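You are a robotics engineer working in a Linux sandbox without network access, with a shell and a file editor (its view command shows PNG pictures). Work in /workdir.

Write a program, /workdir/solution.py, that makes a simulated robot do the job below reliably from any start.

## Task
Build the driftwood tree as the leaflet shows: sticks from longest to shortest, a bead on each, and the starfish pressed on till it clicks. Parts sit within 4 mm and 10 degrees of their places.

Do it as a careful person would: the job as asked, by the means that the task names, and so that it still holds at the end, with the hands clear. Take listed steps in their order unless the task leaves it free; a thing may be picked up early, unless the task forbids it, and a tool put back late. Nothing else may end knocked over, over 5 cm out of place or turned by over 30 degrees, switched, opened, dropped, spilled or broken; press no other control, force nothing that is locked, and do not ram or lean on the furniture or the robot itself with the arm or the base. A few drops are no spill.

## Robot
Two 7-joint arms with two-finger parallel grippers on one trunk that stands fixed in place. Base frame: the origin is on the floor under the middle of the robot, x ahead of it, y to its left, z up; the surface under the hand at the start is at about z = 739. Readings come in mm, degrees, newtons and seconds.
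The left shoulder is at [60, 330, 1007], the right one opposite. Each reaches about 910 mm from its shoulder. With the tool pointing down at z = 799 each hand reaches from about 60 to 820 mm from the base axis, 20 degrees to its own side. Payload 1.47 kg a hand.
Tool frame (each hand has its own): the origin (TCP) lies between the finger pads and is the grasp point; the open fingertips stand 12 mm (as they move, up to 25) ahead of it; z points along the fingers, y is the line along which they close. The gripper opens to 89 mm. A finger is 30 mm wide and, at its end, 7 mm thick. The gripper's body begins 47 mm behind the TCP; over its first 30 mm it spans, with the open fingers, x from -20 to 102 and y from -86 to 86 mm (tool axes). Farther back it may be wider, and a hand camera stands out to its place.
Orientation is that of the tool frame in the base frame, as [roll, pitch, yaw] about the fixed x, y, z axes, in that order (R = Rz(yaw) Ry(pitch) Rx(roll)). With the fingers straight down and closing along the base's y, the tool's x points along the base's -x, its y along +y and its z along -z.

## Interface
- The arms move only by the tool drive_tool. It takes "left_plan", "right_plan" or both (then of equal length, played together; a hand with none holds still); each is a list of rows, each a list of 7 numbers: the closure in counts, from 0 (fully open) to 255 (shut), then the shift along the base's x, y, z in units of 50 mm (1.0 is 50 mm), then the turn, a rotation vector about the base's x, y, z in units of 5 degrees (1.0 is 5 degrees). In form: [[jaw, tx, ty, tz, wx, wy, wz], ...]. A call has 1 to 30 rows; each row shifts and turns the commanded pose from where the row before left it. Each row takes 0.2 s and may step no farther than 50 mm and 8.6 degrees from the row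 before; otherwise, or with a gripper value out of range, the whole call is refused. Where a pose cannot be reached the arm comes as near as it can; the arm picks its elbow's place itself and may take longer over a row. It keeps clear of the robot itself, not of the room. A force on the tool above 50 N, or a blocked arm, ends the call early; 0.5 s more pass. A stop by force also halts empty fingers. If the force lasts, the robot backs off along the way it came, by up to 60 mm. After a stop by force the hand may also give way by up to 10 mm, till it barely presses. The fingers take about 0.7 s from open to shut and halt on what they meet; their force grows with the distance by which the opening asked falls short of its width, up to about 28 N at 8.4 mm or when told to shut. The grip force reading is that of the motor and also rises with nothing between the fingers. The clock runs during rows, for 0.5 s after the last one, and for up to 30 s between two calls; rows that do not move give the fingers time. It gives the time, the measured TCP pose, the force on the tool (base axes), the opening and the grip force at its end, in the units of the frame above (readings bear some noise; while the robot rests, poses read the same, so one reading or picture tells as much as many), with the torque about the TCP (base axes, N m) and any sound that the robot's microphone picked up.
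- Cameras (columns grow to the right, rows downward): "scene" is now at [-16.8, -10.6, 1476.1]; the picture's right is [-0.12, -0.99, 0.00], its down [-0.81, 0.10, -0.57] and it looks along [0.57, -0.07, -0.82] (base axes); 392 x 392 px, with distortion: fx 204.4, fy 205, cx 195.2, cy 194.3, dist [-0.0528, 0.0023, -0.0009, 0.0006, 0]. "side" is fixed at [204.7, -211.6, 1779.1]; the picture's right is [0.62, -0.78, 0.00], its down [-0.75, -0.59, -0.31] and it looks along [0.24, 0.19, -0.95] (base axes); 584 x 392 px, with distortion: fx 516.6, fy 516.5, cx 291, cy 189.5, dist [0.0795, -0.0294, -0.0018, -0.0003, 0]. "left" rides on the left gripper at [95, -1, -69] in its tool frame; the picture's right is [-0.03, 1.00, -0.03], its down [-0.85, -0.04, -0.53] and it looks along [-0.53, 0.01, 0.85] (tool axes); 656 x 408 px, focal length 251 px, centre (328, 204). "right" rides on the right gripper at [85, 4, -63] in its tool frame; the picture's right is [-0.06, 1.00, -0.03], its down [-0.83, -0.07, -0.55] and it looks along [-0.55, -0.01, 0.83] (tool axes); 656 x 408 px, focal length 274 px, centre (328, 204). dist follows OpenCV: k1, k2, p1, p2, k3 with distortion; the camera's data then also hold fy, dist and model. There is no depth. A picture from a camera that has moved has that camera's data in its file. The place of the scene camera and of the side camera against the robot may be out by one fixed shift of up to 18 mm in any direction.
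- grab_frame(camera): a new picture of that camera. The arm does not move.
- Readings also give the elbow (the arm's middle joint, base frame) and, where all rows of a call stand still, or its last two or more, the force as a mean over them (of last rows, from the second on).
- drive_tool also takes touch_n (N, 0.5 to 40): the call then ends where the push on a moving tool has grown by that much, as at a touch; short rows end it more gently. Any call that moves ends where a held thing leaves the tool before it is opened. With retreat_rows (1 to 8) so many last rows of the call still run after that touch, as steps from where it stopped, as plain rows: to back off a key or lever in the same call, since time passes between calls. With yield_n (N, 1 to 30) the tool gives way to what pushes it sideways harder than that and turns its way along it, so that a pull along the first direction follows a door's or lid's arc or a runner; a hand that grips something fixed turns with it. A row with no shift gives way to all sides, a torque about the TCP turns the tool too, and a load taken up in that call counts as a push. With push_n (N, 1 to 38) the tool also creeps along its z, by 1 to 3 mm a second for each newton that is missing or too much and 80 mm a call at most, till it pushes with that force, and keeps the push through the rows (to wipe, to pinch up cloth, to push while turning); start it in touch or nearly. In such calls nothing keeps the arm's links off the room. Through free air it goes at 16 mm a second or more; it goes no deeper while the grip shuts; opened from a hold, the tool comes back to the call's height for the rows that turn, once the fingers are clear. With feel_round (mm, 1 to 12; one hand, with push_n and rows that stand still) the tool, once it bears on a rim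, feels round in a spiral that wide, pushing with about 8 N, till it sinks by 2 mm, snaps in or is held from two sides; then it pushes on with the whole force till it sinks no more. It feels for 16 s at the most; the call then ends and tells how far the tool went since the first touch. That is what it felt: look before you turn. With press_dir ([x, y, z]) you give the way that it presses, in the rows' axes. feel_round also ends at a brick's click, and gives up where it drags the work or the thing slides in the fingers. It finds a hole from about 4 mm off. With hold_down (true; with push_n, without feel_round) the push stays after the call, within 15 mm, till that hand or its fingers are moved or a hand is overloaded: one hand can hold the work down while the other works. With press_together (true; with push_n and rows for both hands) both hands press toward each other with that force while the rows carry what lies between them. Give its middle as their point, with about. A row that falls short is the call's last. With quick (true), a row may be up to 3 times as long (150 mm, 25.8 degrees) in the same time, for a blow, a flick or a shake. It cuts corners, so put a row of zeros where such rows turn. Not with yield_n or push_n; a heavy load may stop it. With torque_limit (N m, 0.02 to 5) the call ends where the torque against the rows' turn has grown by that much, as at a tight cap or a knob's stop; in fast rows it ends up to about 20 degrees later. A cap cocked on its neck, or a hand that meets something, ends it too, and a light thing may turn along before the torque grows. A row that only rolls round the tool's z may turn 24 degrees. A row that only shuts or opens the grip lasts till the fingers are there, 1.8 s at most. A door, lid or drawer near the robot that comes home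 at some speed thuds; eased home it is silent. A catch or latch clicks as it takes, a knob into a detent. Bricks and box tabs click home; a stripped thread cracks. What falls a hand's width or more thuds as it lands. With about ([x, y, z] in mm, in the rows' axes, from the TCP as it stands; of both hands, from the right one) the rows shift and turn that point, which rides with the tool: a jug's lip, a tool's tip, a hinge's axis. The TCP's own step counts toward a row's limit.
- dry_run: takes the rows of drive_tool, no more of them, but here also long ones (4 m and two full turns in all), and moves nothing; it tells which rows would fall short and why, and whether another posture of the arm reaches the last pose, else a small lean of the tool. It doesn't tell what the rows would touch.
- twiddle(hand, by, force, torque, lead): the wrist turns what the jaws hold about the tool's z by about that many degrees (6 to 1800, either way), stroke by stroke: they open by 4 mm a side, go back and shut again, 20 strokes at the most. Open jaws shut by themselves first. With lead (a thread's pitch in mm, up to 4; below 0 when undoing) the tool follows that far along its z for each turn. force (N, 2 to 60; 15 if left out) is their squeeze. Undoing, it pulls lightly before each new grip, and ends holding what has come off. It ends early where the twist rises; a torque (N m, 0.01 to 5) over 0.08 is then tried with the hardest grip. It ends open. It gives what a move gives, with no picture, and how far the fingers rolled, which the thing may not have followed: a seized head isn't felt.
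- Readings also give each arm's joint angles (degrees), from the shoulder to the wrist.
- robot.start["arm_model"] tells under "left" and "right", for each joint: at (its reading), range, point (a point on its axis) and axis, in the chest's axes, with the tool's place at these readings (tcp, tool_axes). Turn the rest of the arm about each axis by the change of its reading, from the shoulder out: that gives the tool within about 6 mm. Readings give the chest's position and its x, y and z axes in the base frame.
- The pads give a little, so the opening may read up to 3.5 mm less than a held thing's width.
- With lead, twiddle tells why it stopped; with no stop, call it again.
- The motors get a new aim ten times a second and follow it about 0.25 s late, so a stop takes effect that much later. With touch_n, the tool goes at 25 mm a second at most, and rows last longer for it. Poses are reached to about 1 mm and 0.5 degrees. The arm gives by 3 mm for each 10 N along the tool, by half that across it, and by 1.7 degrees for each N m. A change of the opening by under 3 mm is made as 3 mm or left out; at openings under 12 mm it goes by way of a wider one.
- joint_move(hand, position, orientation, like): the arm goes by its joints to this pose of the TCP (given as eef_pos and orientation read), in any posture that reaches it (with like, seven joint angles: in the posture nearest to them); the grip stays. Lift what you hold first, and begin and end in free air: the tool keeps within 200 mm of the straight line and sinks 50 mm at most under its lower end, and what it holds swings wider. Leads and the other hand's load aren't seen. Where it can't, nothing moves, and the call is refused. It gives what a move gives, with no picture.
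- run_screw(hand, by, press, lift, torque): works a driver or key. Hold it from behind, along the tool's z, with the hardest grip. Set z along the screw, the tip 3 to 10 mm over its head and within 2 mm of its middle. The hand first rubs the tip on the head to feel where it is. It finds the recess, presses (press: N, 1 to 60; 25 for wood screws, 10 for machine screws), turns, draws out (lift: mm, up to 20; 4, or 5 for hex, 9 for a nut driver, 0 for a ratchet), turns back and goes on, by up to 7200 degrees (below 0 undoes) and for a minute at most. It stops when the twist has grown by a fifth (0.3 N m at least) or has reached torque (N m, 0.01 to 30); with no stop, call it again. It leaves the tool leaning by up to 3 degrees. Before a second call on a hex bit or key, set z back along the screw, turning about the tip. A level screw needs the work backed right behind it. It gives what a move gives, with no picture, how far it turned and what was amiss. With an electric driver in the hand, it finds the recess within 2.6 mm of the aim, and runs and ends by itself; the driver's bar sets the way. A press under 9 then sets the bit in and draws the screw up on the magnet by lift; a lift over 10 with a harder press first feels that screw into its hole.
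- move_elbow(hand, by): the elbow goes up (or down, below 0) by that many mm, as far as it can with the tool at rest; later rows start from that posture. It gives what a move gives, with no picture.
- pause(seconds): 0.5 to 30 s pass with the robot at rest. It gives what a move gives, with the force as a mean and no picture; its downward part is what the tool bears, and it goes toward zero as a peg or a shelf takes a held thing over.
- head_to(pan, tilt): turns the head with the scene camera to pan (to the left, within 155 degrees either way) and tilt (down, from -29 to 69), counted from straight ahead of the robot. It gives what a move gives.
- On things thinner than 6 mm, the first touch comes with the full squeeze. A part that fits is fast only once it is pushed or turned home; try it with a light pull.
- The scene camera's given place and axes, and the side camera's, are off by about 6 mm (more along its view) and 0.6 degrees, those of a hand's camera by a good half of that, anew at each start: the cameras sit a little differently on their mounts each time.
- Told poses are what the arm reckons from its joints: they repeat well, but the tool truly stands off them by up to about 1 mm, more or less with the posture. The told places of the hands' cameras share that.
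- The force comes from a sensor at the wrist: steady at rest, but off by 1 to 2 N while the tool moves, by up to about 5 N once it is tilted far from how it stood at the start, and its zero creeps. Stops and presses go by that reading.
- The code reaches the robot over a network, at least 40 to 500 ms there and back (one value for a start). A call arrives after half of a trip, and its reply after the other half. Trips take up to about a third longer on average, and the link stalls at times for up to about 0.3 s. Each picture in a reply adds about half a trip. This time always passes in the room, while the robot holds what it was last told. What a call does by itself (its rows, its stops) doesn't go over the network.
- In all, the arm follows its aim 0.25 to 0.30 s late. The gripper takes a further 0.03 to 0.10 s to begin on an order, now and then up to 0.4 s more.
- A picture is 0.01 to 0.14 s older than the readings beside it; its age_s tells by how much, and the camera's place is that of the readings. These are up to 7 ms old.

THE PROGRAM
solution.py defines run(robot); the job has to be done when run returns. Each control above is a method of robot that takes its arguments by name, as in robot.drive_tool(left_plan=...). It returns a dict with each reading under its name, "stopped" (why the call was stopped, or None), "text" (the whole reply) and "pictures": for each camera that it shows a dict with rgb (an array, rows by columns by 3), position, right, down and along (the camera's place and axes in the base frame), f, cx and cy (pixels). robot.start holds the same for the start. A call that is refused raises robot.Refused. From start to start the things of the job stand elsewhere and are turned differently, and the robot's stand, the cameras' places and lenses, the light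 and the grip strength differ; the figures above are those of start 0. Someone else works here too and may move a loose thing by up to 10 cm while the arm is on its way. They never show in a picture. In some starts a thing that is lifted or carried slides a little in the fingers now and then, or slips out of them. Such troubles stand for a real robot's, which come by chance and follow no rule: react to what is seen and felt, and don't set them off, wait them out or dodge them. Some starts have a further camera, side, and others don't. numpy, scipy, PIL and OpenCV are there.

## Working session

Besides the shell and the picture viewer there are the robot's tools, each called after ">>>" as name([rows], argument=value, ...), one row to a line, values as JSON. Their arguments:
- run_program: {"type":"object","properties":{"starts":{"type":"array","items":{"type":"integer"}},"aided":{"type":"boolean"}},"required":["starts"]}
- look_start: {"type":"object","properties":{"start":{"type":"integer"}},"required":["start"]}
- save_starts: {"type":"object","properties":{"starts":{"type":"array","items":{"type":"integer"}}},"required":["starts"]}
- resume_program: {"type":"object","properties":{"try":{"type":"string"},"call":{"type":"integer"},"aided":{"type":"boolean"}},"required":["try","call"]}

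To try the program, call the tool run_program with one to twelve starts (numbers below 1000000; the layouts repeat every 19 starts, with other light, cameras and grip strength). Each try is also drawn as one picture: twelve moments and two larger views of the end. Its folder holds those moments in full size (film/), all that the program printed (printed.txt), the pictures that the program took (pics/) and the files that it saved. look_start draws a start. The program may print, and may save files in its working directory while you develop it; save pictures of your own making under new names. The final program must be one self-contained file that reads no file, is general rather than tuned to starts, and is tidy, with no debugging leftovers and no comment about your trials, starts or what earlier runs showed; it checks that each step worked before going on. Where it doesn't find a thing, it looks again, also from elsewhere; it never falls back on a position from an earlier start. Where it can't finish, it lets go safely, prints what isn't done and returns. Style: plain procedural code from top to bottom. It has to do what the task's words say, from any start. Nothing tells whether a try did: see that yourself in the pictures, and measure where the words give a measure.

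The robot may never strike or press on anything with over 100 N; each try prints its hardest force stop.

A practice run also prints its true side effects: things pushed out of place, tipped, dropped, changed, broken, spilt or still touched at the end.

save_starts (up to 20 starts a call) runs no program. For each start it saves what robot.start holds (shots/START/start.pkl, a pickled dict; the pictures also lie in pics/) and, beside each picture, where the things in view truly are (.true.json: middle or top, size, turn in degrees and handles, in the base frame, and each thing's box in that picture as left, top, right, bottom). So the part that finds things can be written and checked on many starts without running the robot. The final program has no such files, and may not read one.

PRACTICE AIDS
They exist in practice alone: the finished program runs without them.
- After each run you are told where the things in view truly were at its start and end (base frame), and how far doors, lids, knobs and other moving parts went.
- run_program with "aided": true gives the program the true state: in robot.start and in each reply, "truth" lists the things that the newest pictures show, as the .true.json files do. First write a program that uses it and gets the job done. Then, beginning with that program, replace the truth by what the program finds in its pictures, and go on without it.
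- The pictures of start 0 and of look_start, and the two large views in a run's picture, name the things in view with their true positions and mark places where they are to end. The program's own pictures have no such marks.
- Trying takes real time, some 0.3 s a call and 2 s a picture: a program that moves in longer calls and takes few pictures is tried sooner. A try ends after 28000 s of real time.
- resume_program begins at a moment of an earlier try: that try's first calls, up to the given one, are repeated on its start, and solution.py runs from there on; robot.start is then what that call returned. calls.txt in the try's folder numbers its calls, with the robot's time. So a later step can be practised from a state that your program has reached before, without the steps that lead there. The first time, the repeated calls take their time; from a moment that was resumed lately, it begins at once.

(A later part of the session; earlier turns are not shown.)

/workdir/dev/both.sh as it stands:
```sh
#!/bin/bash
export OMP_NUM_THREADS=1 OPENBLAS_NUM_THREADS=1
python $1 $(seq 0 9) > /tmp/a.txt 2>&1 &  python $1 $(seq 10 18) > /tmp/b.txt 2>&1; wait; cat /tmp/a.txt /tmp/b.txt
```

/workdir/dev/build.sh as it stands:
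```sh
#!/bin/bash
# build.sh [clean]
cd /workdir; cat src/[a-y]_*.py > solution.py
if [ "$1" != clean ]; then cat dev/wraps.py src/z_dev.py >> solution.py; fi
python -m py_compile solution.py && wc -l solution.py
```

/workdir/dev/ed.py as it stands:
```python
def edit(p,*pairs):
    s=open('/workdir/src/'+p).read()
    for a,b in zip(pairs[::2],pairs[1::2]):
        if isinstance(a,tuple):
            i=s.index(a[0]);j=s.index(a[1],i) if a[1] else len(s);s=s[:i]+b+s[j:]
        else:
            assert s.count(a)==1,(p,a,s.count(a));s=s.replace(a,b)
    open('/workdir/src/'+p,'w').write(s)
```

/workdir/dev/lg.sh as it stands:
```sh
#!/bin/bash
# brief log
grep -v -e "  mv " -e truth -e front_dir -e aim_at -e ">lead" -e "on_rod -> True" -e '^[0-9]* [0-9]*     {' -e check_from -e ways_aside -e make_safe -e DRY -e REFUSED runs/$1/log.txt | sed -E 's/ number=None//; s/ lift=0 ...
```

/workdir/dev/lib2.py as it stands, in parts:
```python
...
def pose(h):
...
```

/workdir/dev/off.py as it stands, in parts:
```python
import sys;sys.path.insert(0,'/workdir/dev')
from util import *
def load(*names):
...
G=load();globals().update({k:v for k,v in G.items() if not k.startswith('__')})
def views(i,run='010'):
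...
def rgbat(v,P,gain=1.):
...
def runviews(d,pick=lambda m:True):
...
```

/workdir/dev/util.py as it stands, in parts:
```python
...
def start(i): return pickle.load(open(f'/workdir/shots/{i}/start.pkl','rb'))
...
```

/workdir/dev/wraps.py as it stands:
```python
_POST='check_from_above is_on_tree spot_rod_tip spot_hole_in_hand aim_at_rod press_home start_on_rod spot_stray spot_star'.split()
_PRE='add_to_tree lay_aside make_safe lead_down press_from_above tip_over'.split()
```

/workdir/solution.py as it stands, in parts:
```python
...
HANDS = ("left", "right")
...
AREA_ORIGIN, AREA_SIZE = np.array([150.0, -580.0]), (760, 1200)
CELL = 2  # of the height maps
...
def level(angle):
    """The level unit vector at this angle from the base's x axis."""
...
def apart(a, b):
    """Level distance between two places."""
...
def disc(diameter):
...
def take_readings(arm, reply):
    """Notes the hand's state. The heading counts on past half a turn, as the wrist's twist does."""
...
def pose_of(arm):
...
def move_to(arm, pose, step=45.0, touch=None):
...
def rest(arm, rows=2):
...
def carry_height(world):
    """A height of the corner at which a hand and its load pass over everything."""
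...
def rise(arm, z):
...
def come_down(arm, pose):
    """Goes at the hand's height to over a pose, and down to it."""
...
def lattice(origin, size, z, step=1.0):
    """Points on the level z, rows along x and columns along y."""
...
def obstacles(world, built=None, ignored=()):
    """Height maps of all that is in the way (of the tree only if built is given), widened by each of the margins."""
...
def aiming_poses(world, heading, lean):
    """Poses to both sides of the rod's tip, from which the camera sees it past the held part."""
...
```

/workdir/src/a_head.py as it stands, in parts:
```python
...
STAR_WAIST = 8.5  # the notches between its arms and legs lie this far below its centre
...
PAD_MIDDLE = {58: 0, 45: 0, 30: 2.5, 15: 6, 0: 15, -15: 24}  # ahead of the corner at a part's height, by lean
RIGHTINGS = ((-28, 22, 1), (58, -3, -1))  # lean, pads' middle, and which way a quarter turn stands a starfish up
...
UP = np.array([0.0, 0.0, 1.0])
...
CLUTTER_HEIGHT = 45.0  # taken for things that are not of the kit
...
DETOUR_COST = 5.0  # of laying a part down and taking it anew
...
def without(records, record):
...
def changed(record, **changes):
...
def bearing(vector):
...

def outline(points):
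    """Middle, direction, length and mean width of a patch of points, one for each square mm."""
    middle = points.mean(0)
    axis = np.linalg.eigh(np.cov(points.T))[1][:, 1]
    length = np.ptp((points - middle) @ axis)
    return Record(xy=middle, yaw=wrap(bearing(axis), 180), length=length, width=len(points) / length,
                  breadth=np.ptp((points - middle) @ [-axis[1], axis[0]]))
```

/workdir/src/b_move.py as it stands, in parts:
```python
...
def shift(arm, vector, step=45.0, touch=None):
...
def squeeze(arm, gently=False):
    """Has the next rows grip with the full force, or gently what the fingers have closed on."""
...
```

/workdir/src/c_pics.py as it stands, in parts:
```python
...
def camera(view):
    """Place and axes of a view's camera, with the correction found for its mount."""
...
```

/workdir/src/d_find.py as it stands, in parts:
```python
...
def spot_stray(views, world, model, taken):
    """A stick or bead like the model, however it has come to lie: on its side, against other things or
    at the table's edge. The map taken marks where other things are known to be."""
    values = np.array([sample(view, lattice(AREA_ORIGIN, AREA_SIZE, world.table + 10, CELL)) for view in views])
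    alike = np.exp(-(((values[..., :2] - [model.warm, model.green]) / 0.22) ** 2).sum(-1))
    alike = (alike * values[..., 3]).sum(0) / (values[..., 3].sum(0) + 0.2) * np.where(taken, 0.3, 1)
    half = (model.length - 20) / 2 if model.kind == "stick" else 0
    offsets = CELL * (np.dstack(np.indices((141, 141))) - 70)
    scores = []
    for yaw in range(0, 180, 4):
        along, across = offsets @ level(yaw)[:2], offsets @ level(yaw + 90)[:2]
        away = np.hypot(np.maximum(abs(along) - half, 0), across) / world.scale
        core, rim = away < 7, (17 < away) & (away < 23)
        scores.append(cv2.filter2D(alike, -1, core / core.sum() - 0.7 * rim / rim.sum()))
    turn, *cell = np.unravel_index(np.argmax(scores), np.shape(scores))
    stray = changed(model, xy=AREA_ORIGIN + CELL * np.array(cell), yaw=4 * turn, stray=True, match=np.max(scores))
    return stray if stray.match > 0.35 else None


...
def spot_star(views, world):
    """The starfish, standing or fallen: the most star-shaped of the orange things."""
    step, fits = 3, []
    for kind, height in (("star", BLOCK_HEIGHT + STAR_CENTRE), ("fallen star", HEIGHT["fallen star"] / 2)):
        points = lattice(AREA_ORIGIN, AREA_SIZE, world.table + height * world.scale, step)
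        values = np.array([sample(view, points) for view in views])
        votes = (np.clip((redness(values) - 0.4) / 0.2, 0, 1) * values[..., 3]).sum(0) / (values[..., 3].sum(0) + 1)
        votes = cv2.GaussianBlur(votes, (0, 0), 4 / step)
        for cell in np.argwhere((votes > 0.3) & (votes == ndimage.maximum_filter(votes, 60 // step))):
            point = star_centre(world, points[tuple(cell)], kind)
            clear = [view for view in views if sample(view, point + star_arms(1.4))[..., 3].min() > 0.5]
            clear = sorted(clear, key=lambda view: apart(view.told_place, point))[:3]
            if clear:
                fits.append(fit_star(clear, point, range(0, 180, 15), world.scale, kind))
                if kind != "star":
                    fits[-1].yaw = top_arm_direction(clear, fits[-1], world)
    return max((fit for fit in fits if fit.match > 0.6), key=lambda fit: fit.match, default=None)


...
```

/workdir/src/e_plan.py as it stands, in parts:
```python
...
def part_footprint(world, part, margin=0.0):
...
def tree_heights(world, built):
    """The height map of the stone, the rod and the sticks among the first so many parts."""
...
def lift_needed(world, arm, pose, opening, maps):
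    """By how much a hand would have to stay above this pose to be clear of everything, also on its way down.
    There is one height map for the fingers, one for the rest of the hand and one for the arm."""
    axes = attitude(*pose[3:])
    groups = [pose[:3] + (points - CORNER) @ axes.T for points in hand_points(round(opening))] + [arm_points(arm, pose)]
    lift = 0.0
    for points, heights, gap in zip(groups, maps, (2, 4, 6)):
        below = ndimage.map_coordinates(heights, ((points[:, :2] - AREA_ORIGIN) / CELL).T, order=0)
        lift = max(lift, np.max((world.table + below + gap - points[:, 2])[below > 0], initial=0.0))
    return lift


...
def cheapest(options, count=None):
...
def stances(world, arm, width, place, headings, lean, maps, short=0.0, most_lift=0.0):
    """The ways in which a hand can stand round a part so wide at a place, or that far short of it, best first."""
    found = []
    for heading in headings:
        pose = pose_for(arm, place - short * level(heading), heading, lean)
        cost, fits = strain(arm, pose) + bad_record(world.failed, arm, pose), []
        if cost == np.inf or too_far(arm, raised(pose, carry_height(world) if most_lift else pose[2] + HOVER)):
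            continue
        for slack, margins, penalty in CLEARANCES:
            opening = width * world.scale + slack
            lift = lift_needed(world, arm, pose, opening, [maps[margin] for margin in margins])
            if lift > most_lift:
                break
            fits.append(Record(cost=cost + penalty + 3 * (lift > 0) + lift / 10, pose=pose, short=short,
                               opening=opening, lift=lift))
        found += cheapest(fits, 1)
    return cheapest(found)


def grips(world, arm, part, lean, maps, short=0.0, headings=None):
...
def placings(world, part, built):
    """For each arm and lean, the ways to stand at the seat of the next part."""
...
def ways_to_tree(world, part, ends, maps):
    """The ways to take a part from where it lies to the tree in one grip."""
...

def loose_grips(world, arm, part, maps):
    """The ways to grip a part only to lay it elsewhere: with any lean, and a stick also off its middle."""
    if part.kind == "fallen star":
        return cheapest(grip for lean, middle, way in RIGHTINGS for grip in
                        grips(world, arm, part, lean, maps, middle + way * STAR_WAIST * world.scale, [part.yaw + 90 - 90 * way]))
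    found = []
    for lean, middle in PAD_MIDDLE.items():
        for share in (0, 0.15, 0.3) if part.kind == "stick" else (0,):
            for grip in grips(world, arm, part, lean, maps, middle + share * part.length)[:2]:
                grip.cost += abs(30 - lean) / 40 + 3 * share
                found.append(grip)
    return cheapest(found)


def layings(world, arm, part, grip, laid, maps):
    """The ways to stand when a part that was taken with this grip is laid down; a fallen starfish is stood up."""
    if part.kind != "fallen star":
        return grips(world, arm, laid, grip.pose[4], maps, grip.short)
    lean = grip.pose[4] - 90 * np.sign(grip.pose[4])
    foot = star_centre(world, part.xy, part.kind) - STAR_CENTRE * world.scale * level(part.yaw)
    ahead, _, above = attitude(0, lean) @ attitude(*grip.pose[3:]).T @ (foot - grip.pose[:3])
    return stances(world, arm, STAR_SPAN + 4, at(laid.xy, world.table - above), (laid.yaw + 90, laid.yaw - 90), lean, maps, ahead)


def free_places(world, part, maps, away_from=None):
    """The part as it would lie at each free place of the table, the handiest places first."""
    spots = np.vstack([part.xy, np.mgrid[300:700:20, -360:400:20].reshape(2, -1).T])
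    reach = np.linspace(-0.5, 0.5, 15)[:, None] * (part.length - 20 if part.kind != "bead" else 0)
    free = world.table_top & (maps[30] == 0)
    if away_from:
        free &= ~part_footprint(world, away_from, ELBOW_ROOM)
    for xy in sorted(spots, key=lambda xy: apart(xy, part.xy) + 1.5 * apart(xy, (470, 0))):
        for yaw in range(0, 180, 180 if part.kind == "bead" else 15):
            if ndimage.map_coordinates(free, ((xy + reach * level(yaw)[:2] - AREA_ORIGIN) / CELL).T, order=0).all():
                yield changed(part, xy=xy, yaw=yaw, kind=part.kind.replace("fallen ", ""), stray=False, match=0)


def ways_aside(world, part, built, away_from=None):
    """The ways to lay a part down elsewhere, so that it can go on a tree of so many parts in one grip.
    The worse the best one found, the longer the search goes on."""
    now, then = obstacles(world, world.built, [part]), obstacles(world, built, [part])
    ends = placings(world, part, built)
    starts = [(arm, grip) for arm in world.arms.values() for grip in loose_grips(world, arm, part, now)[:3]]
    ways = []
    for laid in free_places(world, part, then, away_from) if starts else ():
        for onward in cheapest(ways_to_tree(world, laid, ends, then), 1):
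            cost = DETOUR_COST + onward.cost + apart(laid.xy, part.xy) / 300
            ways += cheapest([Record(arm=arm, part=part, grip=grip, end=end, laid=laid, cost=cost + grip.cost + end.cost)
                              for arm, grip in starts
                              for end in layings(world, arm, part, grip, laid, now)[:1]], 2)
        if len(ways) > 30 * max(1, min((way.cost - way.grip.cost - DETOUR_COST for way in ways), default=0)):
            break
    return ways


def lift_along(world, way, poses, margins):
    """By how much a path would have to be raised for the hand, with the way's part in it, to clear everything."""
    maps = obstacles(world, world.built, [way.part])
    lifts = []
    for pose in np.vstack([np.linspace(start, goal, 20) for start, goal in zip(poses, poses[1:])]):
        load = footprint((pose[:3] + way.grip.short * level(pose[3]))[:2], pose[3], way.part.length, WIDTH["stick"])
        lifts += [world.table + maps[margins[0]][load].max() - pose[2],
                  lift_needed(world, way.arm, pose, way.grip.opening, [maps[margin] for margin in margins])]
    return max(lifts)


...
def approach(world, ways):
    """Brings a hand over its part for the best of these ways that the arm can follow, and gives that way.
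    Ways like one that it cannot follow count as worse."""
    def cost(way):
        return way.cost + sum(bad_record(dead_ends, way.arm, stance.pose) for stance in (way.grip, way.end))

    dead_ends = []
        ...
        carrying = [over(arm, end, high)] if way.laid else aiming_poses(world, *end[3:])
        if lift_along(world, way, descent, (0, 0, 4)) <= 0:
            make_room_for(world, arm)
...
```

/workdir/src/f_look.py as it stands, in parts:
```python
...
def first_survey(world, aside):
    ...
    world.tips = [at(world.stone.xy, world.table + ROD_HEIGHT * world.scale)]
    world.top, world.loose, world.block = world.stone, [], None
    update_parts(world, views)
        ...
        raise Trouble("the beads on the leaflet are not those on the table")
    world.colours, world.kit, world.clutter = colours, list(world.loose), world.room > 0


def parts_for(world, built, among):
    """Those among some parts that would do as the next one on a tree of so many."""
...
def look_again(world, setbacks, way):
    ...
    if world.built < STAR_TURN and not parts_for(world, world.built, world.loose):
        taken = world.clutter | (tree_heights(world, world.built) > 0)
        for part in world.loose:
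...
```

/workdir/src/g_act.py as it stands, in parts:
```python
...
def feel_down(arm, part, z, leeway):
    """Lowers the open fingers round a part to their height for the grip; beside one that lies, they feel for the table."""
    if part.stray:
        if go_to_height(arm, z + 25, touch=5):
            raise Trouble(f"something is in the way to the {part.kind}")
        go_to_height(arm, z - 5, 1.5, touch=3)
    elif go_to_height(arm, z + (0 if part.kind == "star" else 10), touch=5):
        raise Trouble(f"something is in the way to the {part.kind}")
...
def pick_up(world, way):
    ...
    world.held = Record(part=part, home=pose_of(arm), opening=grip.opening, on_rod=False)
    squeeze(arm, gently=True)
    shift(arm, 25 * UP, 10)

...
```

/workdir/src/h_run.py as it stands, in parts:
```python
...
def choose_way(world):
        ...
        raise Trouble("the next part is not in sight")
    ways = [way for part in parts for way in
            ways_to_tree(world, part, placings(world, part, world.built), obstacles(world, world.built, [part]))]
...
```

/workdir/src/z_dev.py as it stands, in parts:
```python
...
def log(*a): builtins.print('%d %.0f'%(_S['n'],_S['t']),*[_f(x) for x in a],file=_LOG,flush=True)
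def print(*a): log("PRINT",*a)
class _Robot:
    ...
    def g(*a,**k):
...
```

```bash
cd /workdir && cat > /tmp/e.py <<'E'
import sys;sys.path.insert(0,'/workdir/dev')
from ed import edit
edit('d_find.py',
'''    scores = []
    for yaw in range(0, 180, 4):''','''    on_table, scores = cv2.dilate(np.uint8(world.table_top), disc(100 / CELL)), []
    for yaw in range(0, 180, 4):''',
'scores.append(cv2.filter2D(','scores.append(on_table * cv2.filter2D(',
'if fit.match > 0.6), key','if fit.match > 0.6 + 0.1 * fit.stray), key')
E
python /tmp/e.py; cat > dev/drops.py <<'E'

# ---- dev only: makes parts fall, to practise the recoveries
_DROPS={1:'roll',4:'roll',6:'over',8:'stone',14:'fall'}
_pick=pick_up
def pick_up(w,way):
    _pick(w,way);arm=way.arm
    how=None if way.laid else _DROPS.pop(w.built,None)
    if not how: return
    log('DROP',how);R=arm.robot;P=lambda rows,**k:take_readings(arm,R.drive_tool(**{arm.name+'_plan':rows},**k))
    rise(arm,carry_height(w));p=pose_of(arm)
    if how=='roll':
        m=obstacles(w,w.built,[way.part]);d=ndimage.distance_transform_edt((m[0]==0)&w.table_top);X=lattice(AREA_ORIGIN,AREA_SIZE,0,CELL)
        xy=X.reshape(-1,3)[(np.minimum(d,45)-np.hypot(X[...,0]-p[0],X[...,1]-p[1])/30).argmax()]
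        come_down(arm,np.r_[xy[:2],w.table+110,p[3:]]);s=np.sign(level(p[3]+90)@(arm.corner-arm.shoulder));a=(s*level(p[3])*8/5).tolist()
        P([[arm.jaw,0,0,0,*a]]*10,about=(arm.corner-arm.tcp).tolist());P([[arm.jaw,0,0,-.1,0,0,0]]*12,touch_n=4)
        P([[120,0,0,0,0,0,0]]*3);P([[120,*(-arm.axes[:,2]*.3).tolist(),0,0,0]]*3);P([[120,0,0,.5,0,0,0]]*4);P([[120,0,0,.2,*(-np.array(a)).tolist()]]*10,about=(arm.corner-arm.tcp).tolist())
    else:
        if how=='over':
            o=min([q for q in w.loose if q.kind=='stick' and q is not way.part],key=lambda q:apart(q.xy,p));come_down(arm,np.r_[o.xy+[22,10],w.table+70,p[3]+20,p[4]])
        if how=='stone': move_to(arm,aiming_poses(w,*way.end.pose[3:])[0])
        P([[100,0,0,0,0,0,0]]*3)
    rest(arm)
E
sed -i 's#^if .*#if [ "$1" != clean ]; then cat dev/wraps.py src/z_dev.py >> solution.py; fi\nif [ "$1" = drops ]; then cat dev/drops.py >> solution.py; fi#' dev/build.sh; dev/build.sh drops; cat > /tmp/s.py <<'E'
import sys;sys.path.insert(0,'/workdir/dev')
from off import *
for i in map(int,sys.argv[1:]):
    w=pickle.load(open(f'worlds/{i}.pkl','rb'));arms,V=views(i)
    for h in HANDS: arms[h].mount=w.arms[h].mount
    F=[];f0=G['fit_star'];G['fit_star']=lambda *a:(F.append(f0(*a)),F[-1])[1]
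    w.block=None;s=spot_star(V,w);o=[(f.kind[0],round(float(f.match),2)) for f in F];F.clear()
    one=[spot_star([v],w) for v in V];G['fit_star']=f0
    print(i,s.kind,o,'single:',' '.join('%s%.2f%s'%(x.kind[0],x.match,'' if apart(x.xy,s.xy)<8 else '!') for x in one if x))
E
dev/both.sh /tmp/s.py
```

```text
1565 solution.py
0 star [('s', 0.81), ('s', 0.16), ('s', 0.19), ('s', 0.29), ('s', 0.23), ('f', 0.32), ('f', 0.34), ('f', 0.4)] single: s0.85 s0.81 s0.84 s0.85
1 star [('s', 0.22), ('s', 0.77), ('s', 0.3), ('f', 0.38), ('f', 0.34), ('f', 0.34)] single: s0.81 s0.87 s0.81 s0.79
2 star [('s', 0.36), ('s', 0.79), ('s', 0.41), ('s', 0.31), ('s', 0.29), ('f', 0.58), ('f', 0.4), ('f', 0.57)] single: s0.84 s0.80 s0.81 s0.81 s0.83 s0.61!
3 star [('s', 0.3), ('s', 0.73), ('s', 0.36), ('s', 0.21), ('s', 0.36), ('f', 0.37), ('f', 0.32), ('f', 0.47)] single: s0.81 s0.68 s0.81
4 star [('s', 0.35), ('s', 0.81), ('s', 0.17), ('s', 0.27), ('s', 0.23), ('f', 0.52), ('f', 0.32), ('f', 0.46)] single: s0.83 s0.80 s0.84
5 star [('s', 0.78), ('s', 0.19), ('s', 0.26), ('s', 0.18), ('f', 0.37), ('f', 0.32), ('f', 0.3)] single: s0.80 s0.83 s0.82
6 star [('s', 0.23), ('s', 0.8), ('s', 0.4), ('f', 0.38), ('f', 0.29), ('f', 0.54)] single: s0.80 s0.86 s0.84
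7 star [('s', 0.22), ('s', 0.74), ('s', 0.3), ('s', 0.21), ('s', 0.25), ('f', 0.37), ('f', 0.36), ('f', 0.42)] single: s0.80 s0.72 s0.77 s0.74 s0.85 s0.82
8 star [('s', 0.77), ('s', 0.26), ('s', 0.22), ('f', 0.38), ('f', 0.18)] single: s0.79 s0.78 s0.79
9 star [('s', 0.82), ('s', 0.26), ('s', 0.23), ('s', 0.21), ('f', 0.35), ('f', 0.35), ('f', 0.24)] single: s0.88 s0.85 s0.88 s0.82
10 star [('s', 0.77), ('s', 0.22), ('s', 0.18), ('s', 0.22), ('f', 0.34), ('f', 0.42), ('f', 0.31)] single: s0.82 s0.83 s0.87
11 star [('s', 0.83), ('s', 0.55), ('s', 0.19), ('s', 0.23), ('s', 0.65), ('f', 0.27), ('f', 0.23), ('f', 0.6), ('f', 0.59)] single: s0.87 s0.84 s0.87 s0.86 s0.61!
Traceback (most recent call last):
  File "/tmp/s.py", line 4, in <module>
    w=pickle.load(open(f'worlds/{i}.pkl','rb'));arms,V=views(i)
                                                       ~~~~~^^^
  File "/workdir/dev/off.py", line 19, in views
    for h in HANDS: learn_table_colour(arms[h],[v for v in V if v.arm is arms[h]],739)
                    ~~~~~~~~~~~~~~~~~~^^^^^^^^^^^^^^^^^^^^^^^^^^^^^^^^^^^^^^^^^^^^^^^^
  File "src", line 366, in learn_table_colour
ValueError: need at least one array to concatenate
```

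```bash
cd /workdir && cat > /tmp/e.py <<'E'
import sys;sys.path.insert(0,'/workdir/dev')
from ed import edit
edit('d_find.py',
'''    return max((fit for fit in fits if fit.match > 0.6 + 0.1 * fit.stray), key=lambda fit: fit.match, default=None)''',
'''    fits = [fit for fit in fits if fit.match > 0.6 + 0.1 * fit.stray and on_map(world.first_room, fit.xy) < CLUTTER_HEIGHT]
    return max(fits, key=lambda fit: fit.match, default=None)''')
edit('a_head.py','def outline(','''def on_map(cells, places):
    """What a map of the room holds at these places; 0 outside it."""
    indices = (np.reshape(places[..., :2], (-1, 2)) - AREA_ORIGIN) / CELL
    return ndimage.map_coordinates(cells, indices.T, order=0).reshape(places.shape[:-1])


def outline(''')
edit('e_plan.py','ndimage.map_coordinates(heights, ((points[:, :2] - AREA_ORIGIN) / CELL).T, order=0)','on_map(heights, points)',
'ndimage.map_coordinates(free, ((xy + reach * level(yaw)[:2] - AREA_ORIGIN) / CELL).T, order=0).all()','on_map(free, xy + reach * level(yaw)[:2]).all()')
edit('f_look.py','world.clutter = colours, list(world.loose), world.room > 0','world.first_room = colours, list(world.loose), world.room',
'world.clutter | (tree_heights(world, world.built) > 0)','world.first_room + tree_heights(world, world.built) > 0',
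'world.top, world.loose, world.block = world.stone, [], None','world.top, world.loose, world.block, world.first_room = world.stone, [], None, np.zeros((1, 1))')
E
python /tmp/e.py; dev/build.sh drops
```

```text
1572 solution.py
```

>>> run_program(starts=[19,24], aided=true)

```text
start 19: the program ran to its end; ended at 40 s after 24 calls; force stops 0; side effects: none; picture: runs/026_start19/film.png
truly, at the start (base frame, mm): stone tree base middle [559.0, -106.0, 862.0], turned -113.0 degrees; driftwood stick middle [625.0, 208.0, 747.0], turned -4.0 degrees; sea glass bead middle [446.0, -260.0, 745.0], turned -138.0 degrees; driftwood stick middle [437.0, 72.0, 747.0], turned -103.0 degrees; sea glass bead middle [578.0, -377.0, 745.0], turned -44.0 degrees; driftwood stick middle [528.0, 74.0, 747.0], turned -124.0 degrees; sea glass bead middle [377.0, -373.0, 745.0], turned -166.0 degrees; driftwood stick middle [622.0, -266.0, 747.0], turned -116.0 degrees; sea glass bead middle [455.0, -89.0, 745.0], turned 159.0 degrees; driftwood stick middle [364.0, 75.0, 747.0], turned -90.0 degrees; sea glass bead middle [665.0, -50.0, 745.0], turned -161.0 degrees; driftwood stick middle [470.0, -198.0, 747.0], turned 171.0 degrees; sea glass bead middle [656.0, -87.0, 745.0], turned 90.0 degrees; driftwood stick middle [660.0, 120.0, 747.0], turned 4.0 degrees; sea glass bead middle [671.0, -361.0, 745.0], turned 53.0 degrees; starfish topper middle [452.0, -313.0, 788.0], turned 10.0 degrees
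truly, at the end (base frame, mm): stone tree base middle [559.0, -106.0, 862.0], turned -113.0 degrees; driftwood stick middle [625.0, 208.0, 747.0], turned -4.0 degrees; sea glass bead middle [446.0, -260.0, 745.0], turned -138.0 degrees; driftwood stick middle [437.0, 72.0, 747.0], turned -103.0 degrees; sea glass bead middle [578.0, -377.0, 745.0], turned -44.0 degrees; driftwood stick middle [528.0, 74.0, 747.0], turned -124.0 degrees; sea glass bead middle [377.0, -373.0, 745.0], turned -166.0 degrees; driftwood stick middle [622.0, -266.0, 747.0], turned -116.0 degrees; sea glass bead middle [455.0, -89.0, 745.0], turned 159.0 degrees; driftwood stick middle [364.0, 75.0, 747.0], turned -90.0 degrees; sea glass bead middle [665.0, -50.0, 745.0], turned -161.0 degrees; driftwood stick middle [470.0, -198.0, 747.0], turned 171.0 degrees; sea glass bead middle [656.0, -87.0, 745.0], turned 90.0 degrees; driftwood stick middle [660.0, 120.0, 747.0], turned 4.0 degrees; sea glass bead middle [671.0, -361.0, 745.0], turned 53.0 degrees; starfish topper middle [452.0, -313.0, 788.0], turned 10.0 degrees
CRASHED: see log.txt

start 24: the program ran to its end; ended at 40 s after 25 calls; force stops 0; side effects: none; picture: runs/026_start24/film.png
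truly, at the start (base frame, mm): stone tree base middle [545.0, 29.0, 887.0], turned -78.0 degrees; driftwood stick middle [501.0, 245.0, 757.0], turned -70.0 degrees; sea glass bead middle [382.0, -182.0, 754.0], turned -87.0 degrees; driftwood stick middle [347.0, 219.0, 757.0], turned -96.0 degrees; sea glass bead middle [328.0, -220.0, 754.0], turned 121.0 degrees; driftwood stick middle [434.0, 205.0, 757.0], turned 85.0 degrees; sea glass bead middle [378.0, 100.0, 754.0], turned -154.0 degrees; driftwood stick middle [660.0, -69.0, 757.0], turned -89.0 degrees; sea glass bead middle [496.0, -92.0, 754.0], turned 178.0 degrees; driftwood stick middle [640.0, 347.0, 757.0], turned 8.0 degrees; sea glass bead middle [330.0, -62.0, 754.0], turned 76.0 degrees; driftwood stick middle [437.0, -18.0, 757.0], turned -75.0 degrees; sea glass bead middle [473.0, -181.0, 754.0], turned -47.0 degrees; driftwood stick middle [628.0, 76.0, 757.0], turned 110.0 degrees; sea glass bead middle [389.0, -109.0, 754.0], turned 142.0 degrees; starfish topper middle [556.0, -182.0, 803.0], turned -164.0 degrees
truly, at the end (base frame, mm): stone tree base middle [545.0, 29.0, 887.0], turned -78.0 degrees; driftwood stick middle [501.0, 245.0, 757.0], turned -70.0 degrees; sea glass bead middle [382.0, -182.0, 754.0], turned -87.0 degrees; driftwood stick middle [347.0, 219.0, 757.0], turned -96.0 degrees; sea glass bead middle [328.0, -220.0, 754.0], turned 121.0 degrees; driftwood stick middle [434.0, 205.0, 757.0], turned 85.0 degrees; sea glass bead middle [378.0, 100.0, 754.0], turned -154.0 degrees; driftwood stick middle [660.0, -69.0, 757.0], turned -89.0 degrees; sea glass bead middle [496.0, -92.0, 754.0], turned 178.0 degrees; driftwood stick middle [640.0, 347.0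, 757.0], turned 8.0 degrees; sea glass bead middle [330.0, -62.0, 754.0], turned 76.0 degrees; driftwood stick middle [437.0, -18.0, 757.0], turned -75.0 degrees; sea glass bead middle [473.0, -181.0, 754.0], turned -47.0 degrees; driftwood stick middle [628.0, 76.0, 757.0], turned 110.0 degrees; sea glass bead middle [389.0, -109.0, 754.0], turned 142.0 degrees; starfish topper middle [556.0, -182.0, 803.0], turned -164.0 degrees
CRASHED: see log.txt
```

```bash
cd /workdir && for s in 19 24; do echo == $s; dev/lg.sh 026_start$s 190 | grep -v -e rod_tip -e ">add_to" -e "spot_star -> None" | head -60; done
```

```text
== 19
22 34 star -> {star orange number=0 [451 -313] yaw=9.68 stray=False match=0.81} 
24 40 SURVEY 738 1.01 {[558 -106] yaw=66 w0.35} {[707 -88] yaw=-6.84} (green blue white green blue white green) (([-0.1 3.8 2.1 -0.1 0.1 -0.3] [90 -3.4 -64] 56) ([1.6 4.1 -5.1 -0.6 0.1 -0.1]
24 40 Traceback (most recent call last):
 File "solution.py" line 1540 in run
 _run(_Robot(robot))
 ~~~~^^^^^^^^^^^^^^^
 File "solution.py" line 1460 in run
 build(world)
 ~~~~~^^^^^^^
 File "solution.py" line 1440 in build
 first_survey(world 35 * ((setbacks + 1) % 3 - 1))
 ~~~~~~~~~~~~^^^^^^^^^^^^^^^^^^^^^^^^^^^^^^^^^^^^^^
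 File "solution.py" line 1535 in first_survey
 pickle.dump(Record(**{**vars(w)'arms':{k:strip(a) for ka in w.arms.items()}'loose':[strip(p) for p in w.loose]})open('world.pkl''wb'))
 ~~~~~~~~~~~^^^^^^^^^^^^^^^^^^^^^^^^^^^^^^^^^^^^^^^^^^^^^^^^^^^^^^^^^^^^^^^^^^^^^^^^^^^^^^^^^^^^^^^^^^^^^^^^^^^^^^^^^^^^^^^^^^^^^^^^^^^^^^^^
_pickle.PicklingError: Can't pickle <class '<run_path>._Robot'>: import of module '<run_path>' failed

24 40 END real 30 cpu 8.45
== 24
23 34 star -> {star orange number=0 [555 -181] yaw=16 stray=False match=0.79} 
25 40 SURVEY 749 1.14 {[545 28] yaw=-78 w0.37} {[692 63] yaw=0.57} (green white blue green white blue green) (([2.1 1.9 2.2 -0.1 0.4 -0.0] [92 -3.3 -64] 57) ([0.3 3.8 0.1 0.2 -0.2 -0.1] [97 
25 40 Traceback (most recent call last):
 File "solution.py" line 1540 in run
 _run(_Robot(robot))
 ~~~~^^^^^^^^^^^^^^^
 File "solution.py" line 1460 in run
 build(world)
 ~~~~~^^^^^^^
 File "solution.py" line 1440 in build
 first_survey(world 35 * ((setbacks + 1) % 3 - 1))
 ~~~~~~~~~~~~^^^^^^^^^^^^^^^^^^^^^^^^^^^^^^^^^^^^^^
 File "solution.py" line 1535 in first_survey
 pickle.dump(Record(**{**vars(w)'arms':{k:strip(a) for ka in w.arms.items()}'loose':[strip(p) for p in w.loose]})open('world.pkl''wb'))
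 ~~~~~~~~~~~^^^^^^^^^^^^^^^^^^^^^^^^^^^^^^^^^^^^^^^^^^^^^^^^^^^^^^^^^^^^^^^^^^^^^^^^^^^^^^^^^^^^^^^^^^^^^^^^^^^^^^^^^^^^^^^^^^^^^^^^^^^^^^^^
_pickle.PicklingError: Can't pickle <class '<run_path>._Robot'>: import of module '<run_path>' failed

25 40 END real 29 cpu 8.32
```

```bash
cd /workdir && cat > /tmp/e.py <<'E'
import sys;sys.path.insert(0,'/workdir/dev')
from ed import edit
edit('z_dev.py',"'loose':[strip(p) for p in w.loose]}","'loose':[strip(p) for p in w.loose],'kit':[strip(p) for p in w.loose]}")
edit('h_run.py','ways = [way for part in parts for way in','ways = [way for part in parts if not part.stray for way in')
E
python /tmp/e.py; sed -i 's/^    out=\[\];/    for p in w.loose:p.stray=False\n    out=[];/' dev/plan_sim.py; python dev/plan_sim.py 0 11; dev/build.sh drops; python -m pyflakes solution.py 2>&1 | head -5
```

```text
0 [@0 ASIDE b [654 -88]->[620  40] lean 58 sh 0 g4 10 7s] [@0 ASIDE s0 [624 208]->[580 200] lean 15 sh 6 g0 7 2s] bead9l:5+0 star14r:1+0 14 s
11 [@0 ASIDE b [704  11]->[600 -40] lean 30 sh 2 g2 8 6s] [@0 ASIDE s0 [720 305]->[380 200] lean 0 sh 15 g4 14 1s] [@4 ASIDE s2 [612 302]->[612 302] lean 30 sh 2 g1 9 2s] [@6 ASIDE s3 [ 654 -163]->[ 480 -140] lean 15 sh 48 g5 12 1s] [@14 ASIDE s [ 593 -189]->[480 -20] lean 30 sh 2 g0 7 1s] star14l:0+0 16 s
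1572 solution.py
python3.13: No module named pyflakes
```

>>> run_program(starts=[19], aided=true)

```text
start 19: the program ran to its end; ended at 843 s after 505 calls; force stops 0; side effects: tree bead1 on the floor; picture: runs/027_start19/film.png
truly, at the start (base frame, mm): stone tree base middle [559.0, -106.0, 862.0], turned -113.0 degrees; driftwood stick middle [625.0, 208.0, 747.0], turned -4.0 degrees; sea glass bead middle [446.0, -260.0, 745.0], turned -138.0 degrees; driftwood stick middle [437.0, 72.0, 747.0], turned -103.0 degrees; sea glass bead middle [578.0, -377.0, 745.0], turned -44.0 degrees; driftwood stick middle [528.0, 74.0, 747.0], turned -124.0 degrees; sea glass bead middle [377.0, -373.0, 745.0], turned -166.0 degrees; driftwood stick middle [622.0, -266.0, 747.0], turned -116.0 degrees; sea glass bead middle [455.0, -89.0, 745.0], turned 159.0 degrees; driftwood stick middle [364.0, 75.0, 747.0], turned -90.0 degrees; sea glass bead middle [665.0, -50.0, 745.0], turned -161.0 degrees; driftwood stick middle [470.0, -198.0, 747.0], turned 171.0 degrees; sea glass bead middle [656.0, -87.0, 745.0], turned 90.0 degrees; driftwood stick middle [660.0, 120.0, 747.0], turned 4.0 degrees; sea glass bead middle [671.0, -361.0, 745.0], turned 53.0 degrees; starfish topper middle [452.0, -313.0, 788.0], turned 10.0 degrees
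truly, at the end (base frame, mm): stone tree base middle [559.0, -106.0, 862.0], turned -112.0 degrees; driftwood stick middle [558.0, -106.0, 785.0], turned 67.0 degrees; sea glass bead middle [-705.0, 11.0, 9.0], turned -14.0 degrees; driftwood stick middle [559.0, -106.0, 812.0], turned -89.0 degrees; sea glass bead middle [578.0, -377.0, 745.0], turned -44.0 degrees; driftwood stick middle [559.0, -106.0, 840.0], turned 48.0 degrees; sea glass bead middle [377.0, -373.0, 745.0], turned -166.0 degrees; driftwood stick middle [506.0, -166.0, 751.0], turned -58.0 degrees; sea glass bead middle [559.0, -106.0, 799.0], turned 174.0 degrees; driftwood stick middle [379.0, 90.0, 747.0], turned -97.0 degrees; sea glass bead middle [559.0, -106.0, 826.0], turned -161.0 degrees; driftwood stick middle [499.0, 21.0, 747.0], turned 150.0 degrees; sea glass bead middle [559.0, -105.0, 854.0], turned 135.0 degrees; driftwood stick middle [660.0, 120.0, 747.0], turned 4.0 degrees; sea glass bead middle [671.0, -361.0, 745.0], turned 53.0 degrees; starfish topper middle [452.0, -313.0, 788.0], turned 10.0 degrees
```

```bash
cd /workdir && cat > dev/ev.sh <<'E'
#!/bin/bash
# events other than plain additions
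dev/lg.sh $1 400 | grep -v -e rod_tip -e ">add_to" -e " star -> {star" -e " star -> None" -e SURVEY -e '^ *[~^]*$' -e "is_on_tree -> False" | sed -E 's/ (w-?0\.[0-9]+|green=[-0-9.]+|stray=False|wood|orange)//g; s/PRINT //' | cut -c1-${2:-170} | head -${3:-50}
E
chmod +x dev/ev.sh; dev/ev.sh 027_start19
```

```text
27 47 >lay_aside {left {[470 -198] yaw=-12 stick number=5} {c0.64 [467 -197 739 -12 30] sh2.5 o40} {c0.02 [438 -157 739 -60 30] sh2.5 o40} c7.11}
47 83 >lay_aside {left {[654 -87] yaw=-25 bead white} {c4.04 [654 -87 739 -90 58] o35} {c0.0 [620 40 739 -30 58] o37} c9.49}
67 121 >lay_aside {left {[664 -50] yaw=-45 bead blue} {c0.57 [662 -48 739 -45 30] sh2.5 o37} {c0.0 [557 41 739 -30 30] sh2.5 o37} c6.05}
88 154 >lay_aside {left {[624 208] yaw=-2.45 stick number=0} {c0.43 [618 208 739 -2.5 15] sh6.0 o40} {c0.13 [574 198 739 15 15] sh6.0 o40} c6.99}
142 252 DROP roll
151 270 Setback: the fingers are empty.
242 427 DROP roll
251 443 Setback: the fingers are empty.
259 458 >lay_aside {left {[556 50] yaw=55 stick number=2} {c2.01 [559 55 739 -124 15] sh6.0 o40} {c0.18 [494 40 739 -0.0 15] sh6.0 o40} c10}
336 592 DROP over
340 599 Setback: the fingers are empty.
346 608 Setback: the next part is not in sight.
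364 631 stray -> {[504 -166] yaw=120 stick stray=True number=3 match=0.58} 
366 638 >lay_aside {left {[437 -159] yaw=-67 stick number=5} {c0.5 [431 -146 739 -67 30] sh14 o40} {c0.01 [487 27 739 -30 30] sh14 o40} c7.21}
384 666 Setback: no hand can get at the next stick.
401 688 Setback: no hand can get at the next stick.
418 713 Setback: no hand can get at the next stick.
435 737 Setback: no hand can get at the next stick.
452 762 Setback: no hand can get at the next stick.
469 787 Setback: no hand can get at the next stick.
486 812 Setback: no hand can get at the next stick.
503 837 Setback: no hand can get at the next stick.
504 842 Not done: 4 sticks 4 beads and the starfish are not on the tree.
504 842 JUDGE 0:-1/z+0 1:-1/z-1 2:-1/z-1 T180 loose ((sea g (-705 11 9.0)) (sea g (578 -377 745)) (sea g (377 -373 745)) (drift (506 -166 751)) (drift (379 90 747)) (drif
504 842 END real 670 cpu 65
```

```bash
cd /workdir && cat > dev/top.py <<'E'
import sys;sys.path.insert(0,'/workdir/dev')
from off import *
# top.py DIR from to x y half : rectified views nearest to x,y
d,lo,hi,x,y,h=sys.argv[1],*map(int,sys.argv[2:7])
V=sorted(runviews(d,lambda m:lo<=m['n']<=hi),key=lambda v:apart(camera(v)[0],(x,y)))[:3]
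cv2.imwrite('/tmp/a.png',np.hstack([rgbat(v,lattice((x-h,y-h),(2*h,2*h),v.m.table+8,h/180)[:360,:360],1.2)[::-1,::-1] for v in V]))
E
python dev/top.py 027_start19 385 401 520 -130 130
```

```text
(no output)
```

View /tmp/a.png

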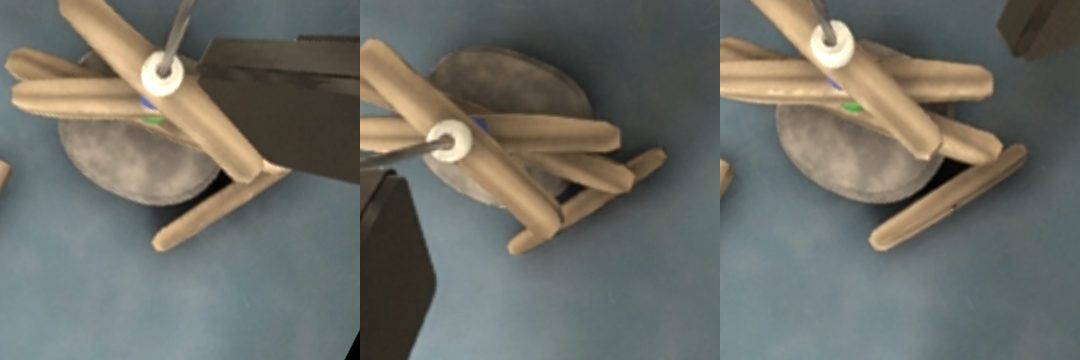

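```bash
cd /workdir && cat > /tmp/e.py <<'E'
import sys;sys.path.insert(0,'/workdir/dev')
from ed import edit
edit('e_plan.py',
'''    found = []
    for lean, middle in PAD_MIDDLE.items():
        for share in (0, 0.15, 0.3) if part.kind == "stick" else (0,):
''','''    found, shares = [], [0, 0.15, 0.3] + [0.5 - 8 / part.length] * part.stray if part.kind == "stick" else [0]
    for lean, middle in PAD_MIDDLE.items():
        for share in shares:
''',
'''def lift_along(world, way, poses, margins):
    """By how much a path would have to be raised for the hand, with the way's part in it, to clear everything."""''',
'''def lift_along(world, way, poses, margins, loaded=True):
    """By how much a path would have to be raised for the hand, and the way's part in it, to clear everything."""''',
'lifts += [world.table + maps[margins[0]][load].max() - pose[2],','lifts += [world.table + loaded * maps[margins[0]][load].max(initial=0) - pose[2],',
'lift_along(world, way, descent, (0, 0, 4)) <= 0','lift_along(world, way, descent, (0, 0, 4), not way.part.stray) <= 0')
edit('g_act.py','def pick_up','''def way_out(world, part):
    """The level shift that takes a part out from under the branches."""
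    tree, outward = tree_heights(world, world.built) > 0, level(bearing(part.xy - world.stone.xy))
    for distance in range(0, 120, 10):
        if not tree[part_footprint(world, changed(part, xy=part.xy + distance * outward[:2]), 8)].any():
            break
    return distance * outward


def pick_up''',
'''    squeeze(arm, gently=True)
    shift(arm, 25 * UP, 10)''','''    if part.stray:
        shift(arm, way_out(world, part) + 4 * UP, 5, touch=12)
    else:
        squeeze(arm, gently=True)
    shift(arm, 25 * UP, 10)''')
E
python /tmp/e.py; cat > dev/mc.py <<'E'
import sys;sys.path.insert(0,'/workdir/dev')
from off import *
rng=np.random.default_rng(int(sys.argv[1]));res={}
for i in sys.argv[1:]:
    for n in range(14):
        w=pickle.load(open(f'worlds/{i}.pkl','rb'));w.failed=[]
        for p in w.loose:p.stray=False
        b=int(rng.integers(0,15)) if n<12 else 14
        for k in range(b): w.loose=without(w.loose,parts_for(w,k,w.loose)[0])
        w.built=b;p=parts_for(w,b,w.loose)[0];w.loose=without(w.loose,p)
        solid=(tree_heights(w,0)>0)|(w.room>0)
        while 1:
            q=changed(p,xy=w.stone.xy+rng.uniform(-150,150,2),yaw=rng.uniform(0,360),stray=True,kind='fallen star' if b==14 else p.kind)
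            if apart(q.xy,w.stone.xy)<150 and not solid[part_footprint(w,q,-8 if b==14 else 0)].any():break
        w.loose=[x for x in w.loose if x.kind=='star']
        m=obstacles(w,b);c=min([g.cost for a in w.arms.values() for g in loose_grips(w,a,q,m)],default=999)
        res.setdefault(q.kind,[]).append(c)
for k,v in res.items(): v=np.array(v);print(k,len(v),[(t,round((v<t).mean(),2)) for t in(8,20,35,100)])
E
dev/both.sh dev/mc.py | sed 's/np.float64//g'
```

```text
stick 63 [(8, (0.89)), (20, (0.92)), (35, (0.95)), (100, (0.95))]
bead 50 [(8, (0.68)), (20, (0.72)), (35, (0.78)), (100, (0.8))]
fallen star 27 [(8, (0.26)), (20, (0.26)), (35, (0.3)), (100, (0.3))]
bead 51 [(8, (0.67)), (20, (0.73)), (35, (0.75)), (100, (0.76))]
fallen star 27 [(8, (0.19)), (20, (0.19)), (35, (0.19)), (100, (0.22))]
stick 48 [(8, (0.85)), (20, (0.85)), (35, (0.88)), (100, (0.88))]
```

```bash
cd /workdir && cat > /tmp/e.py <<'E'
import sys;sys.path.insert(0,'/workdir/dev')
from ed import edit
edit('e_plan.py',
('def loose_grips','    found, shares'),'''def waist_grips(world, arm, star, maps, manners=RIGHTINGS, turns=(0,)):
    """The ways to grip a fallen starfish in the notches to both sides of one of its arms."""
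    return cheapest(grip for lean, middle, way in manners for turn in turns for grip in
                    grips(world, arm, star, lean, maps, middle + way * STAR_WAIST * world.scale, [star.yaw + turn + 90 - 90 * way]))


def loose_grips(world, arm, part, maps):
    """The ways to grip a part only to lay it elsewhere: with any lean, and a stick also off its middle."""
    if part.kind == "fallen star":
        manners = [(lean, middle, way) for lean, middle in PAD_MIDDLE.items() if lean for way in (1, -1)]
        return waist_grips(world, arm, part, maps, manners, (0, 144, -144))
''',
('def layings','    lean = grip.pose[4] - 90'),'''def layings(world, arm, part, grip, laid, maps):
    """The ways to stand when a part that was taken with this grip is laid down, or a fallen starfish stood up."""
    if laid.kind == part.kind:
        headings = [grip.pose[3] + laid.yaw - part.yaw] if part.kind == "fallen star" else None
        return grips(world, arm, laid, grip.pose[4], maps, grip.short, headings)
''',
'''    free = world.table_top & (maps[30] == 0)
''','''    yaws = {"bead": [0], "fallen star": range(0, 360, 30)}.get(part.kind, range(0, 180, 15))
    free = world.table_top & (maps[30] == 0)
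''',
'for yaw in range(0, 180, 180 if part.kind == "bead" else 15):','for yaw in yaws:',
'kind=part.kind.replace("fallen ", ""), stray=False, match=0)','stray=part.kind == "fallen star", match=0)',
('def ways_aside','            ways += cheapest('),'''def ways_aside(world, part, built, away_from=None):
    """The ways to lay a part down elsewhere, so that it can go on a tree of so many parts in one grip, or
    else be stood up. The worse the best one found, the longer the search goes on."""
    def for_both(find, thing, maps):
        return [(arm, grip) for arm in world.arms.values() for grip in find(world, arm, thing, maps)[:3]]

    now, then = obstacles(world, world.built, [part]), obstacles(world, built, [part])
    starts = [start for start in for_both(waist_grips, part, now) if start[1].cost < 5] if part.kind == "fallen star" else []
    afterward = changed(part, kind="star") if starts else part
    starts, ends, ways = starts or for_both(loose_grips, part, now), placings(world, part, built), []
    for laid in free_places(world, afterward, then, away_from) if starts else ():
        onwards = [grip for _, grip in for_both(waist_grips, laid, then)] if laid.stray else ways_to_tree(world, laid, ends, then)
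        for onward in cheapest(onwards, 1):
            cost = DETOUR_COST + onward.cost + apart(laid.xy, part.xy) / 300
''')
E
python /tmp/e.py; sed -i 's/if n<12 else/if n<0 else/; s/range(14)/range(6)/' dev/mc.py; dev/both.sh dev/mc.py | sed 's/np.float64//g'
sed -i "s/^_DROPS=.*/_DROPS={2:'roll',4:'over',8:'stone',12:'stone',14:'stone'}/" dev/drops.py; dev/build.sh drops
```

```text
fallen star 60 [(8, (0.68)), (20, (0.75)), (35, (0.78)), (100, (0.87))]
fallen star 54 [(8, (0.8)), (20, (0.81)), (35, (0.85)), (100, (0.91))]
1596 solution.py
```

>>> run_program(starts=[24,20], aided=true)

```text
start 24: the program ran to its end; ended at 1400 s after 759 calls; force stops 0; side effects: none; picture: runs/028_start24/film.png
truly, at the start (base frame, mm): stone tree base middle [545.0, 29.0, 887.0], turned -78.0 degrees; driftwood stick middle [501.0, 245.0, 757.0], turned -70.0 degrees; sea glass bead middle [382.0, -182.0, 754.0], turned -87.0 degrees; driftwood stick middle [347.0, 219.0, 757.0], turned -96.0 degrees; sea glass bead middle [328.0, -220.0, 754.0], turned 121.0 degrees; driftwood stick middle [434.0, 205.0, 757.0], turned 85.0 degrees; sea glass bead middle [378.0, 100.0, 754.0], turned -154.0 degrees; driftwood stick middle [660.0, -69.0, 757.0], turned -89.0 degrees; sea glass bead middle [496.0, -92.0, 754.0], turned 178.0 degrees; driftwood stick middle [640.0, 347.0, 757.0], turned 8.0 degrees; sea glass bead middle [330.0, -62.0, 754.0], turned 76.0 degrees; driftwood stick middle [437.0, -18.0, 757.0], turned -75.0 degrees; sea glass bead middle [473.0, -181.0, 754.0], turned -47.0 degrees; driftwood stick middle [628.0, 76.0, 757.0], turned 110.0 degrees; sea glass bead middle [389.0, -109.0, 754.0], turned 142.0 degrees; starfish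 topper middle [556.0, -182.0, 803.0], turned -164.0 degrees
truly, at the end (base frame, mm): stone tree base middle [545.0, 29.0, 887.0], turned -78.0 degrees; driftwood stick middle [545.0, 28.0, 800.0], turned 102.0 degrees; sea glass bead middle [545.0, 29.0, 815.0], turned -58.0 degrees; driftwood stick middle [350.0, 224.0, 761.0], turned -114.0 degrees; sea glass bead middle [328.0, -220.0, 754.0], turned 121.0 degrees; driftwood stick middle [434.0, 205.0, 757.0], turned 85.0 degrees; sea glass bead middle [378.0, 100.0, 754.0], turned -154.0 degrees; driftwood stick middle [499.0, -239.0, 757.0], turned 166.0 degrees; sea glass bead middle [496.0, -92.0, 754.0], turned 178.0 degrees; driftwood stick middle [643.0, 347.0, 757.0], turned 18.0 degrees; sea glass bead middle [330.0, -62.0, 754.0], turned 76.0 degrees; driftwood stick middle [437.0, -18.0, 757.0], turned -75.0 degrees; sea glass bead middle [473.0, -181.0, 754.0], turned -47.0 degrees; driftwood stick middle [635.0, 138.0, 757.0], turned 124.0 degrees; sea glass bead middle [389.0, -109.0, 754.0], turned 142.0 degrees; starfish topper middle [556.0, -182.0, 803.0], turned -164.0 degrees

start 20: the program ran to its end; ended at 1500 s after 749 calls; force stops 0; side effects: none; picture: runs/028_start20/film.png
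truly, at the start (base frame, mm): stone tree base middle [490.0, 5.0, 860.0], turned 171.0 degrees; driftwood stick middle [583.0, 96.0, 744.0], turned 91.0 degrees; sea glass bead middle [394.0, -186.0, 742.0], turned -64.0 degrees; driftwood stick middle [453.0, 190.0, 744.0], turned -99.0 degrees; sea glass bead middle [347.0, -233.0, 742.0], turned 112.0 degrees; driftwood stick middle [333.0, 277.0, 744.0], turned 141.0 degrees; sea glass bead middle [357.0, -83.0, 742.0], turned -158.0 degrees; driftwood stick middle [596.0, -168.0, 744.0], turned -83.0 degrees; sea glass bead middle [609.0, -26.0, 742.0], turned 66.0 degrees; driftwood stick middle [298.0, 99.0, 744.0], turned 172.0 degrees; sea glass bead middle [447.0, -206.0, 742.0], turned -95.0 degrees; driftwood stick middle [545.0, 264.0, 744.0], turned -173.0 degrees; sea glass bead middle [297.0, -153.0, 742.0], turned -25.0 degrees; driftwood stick middle [435.0, -112.0, 744.0], turned 5.0 degrees; sea glass bead middle [378.0, -154.0, 742.0], turned 66.0 degrees; starfish topper middle [538.0, -243.0, 785.0], turned -56.0 degrees
truly, at the end (base frame, mm): stone tree base middle [490.0, 5.0, 860.0], turned 171.0 degrees; driftwood stick middle [489.0, 5.0, 782.0], turned 171.0 degrees; sea glass bead middle [489.0, 5.0, 796.0], turned -33.0 degrees; driftwood stick middle [489.0, 5.0, 810.0], turned 15.0 degrees; sea glass bead middle [490.0, 5.0, 907.0], turned 142.0 degrees; driftwood stick middle [489.0, 5.0, 838.0], turned -28.0 degrees; sea glass bead middle [490.0, 4.0, 851.0], turned 157.0 degrees; driftwood stick middle [490.0, 5.0, 865.0], turned -176.0 degrees; sea glass bead middle [490.0, 5.0, 962.0], turned 66.0 degrees; driftwood stick middle [489.0, 5.0, 893.0], turned -31.0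 degrees; driftwood stick middle [490.0, 5.0, 920.0], turned -174.0 degrees; sea glass bead middle [490.0, 5.0, 934.0], turned 18.0 degrees; driftwood stick middle [490.0, 5.0, 948.0], turned 171.0 degrees; sea glass bead middle [490.0, 5.0, 879.0], turned 97.0 degrees; starfish topper middle [490.0, 5.0, 1005.0], turned -9.0 degrees; tin middle [406.0, 440.0, 748.0], turned -168.0 degrees
```

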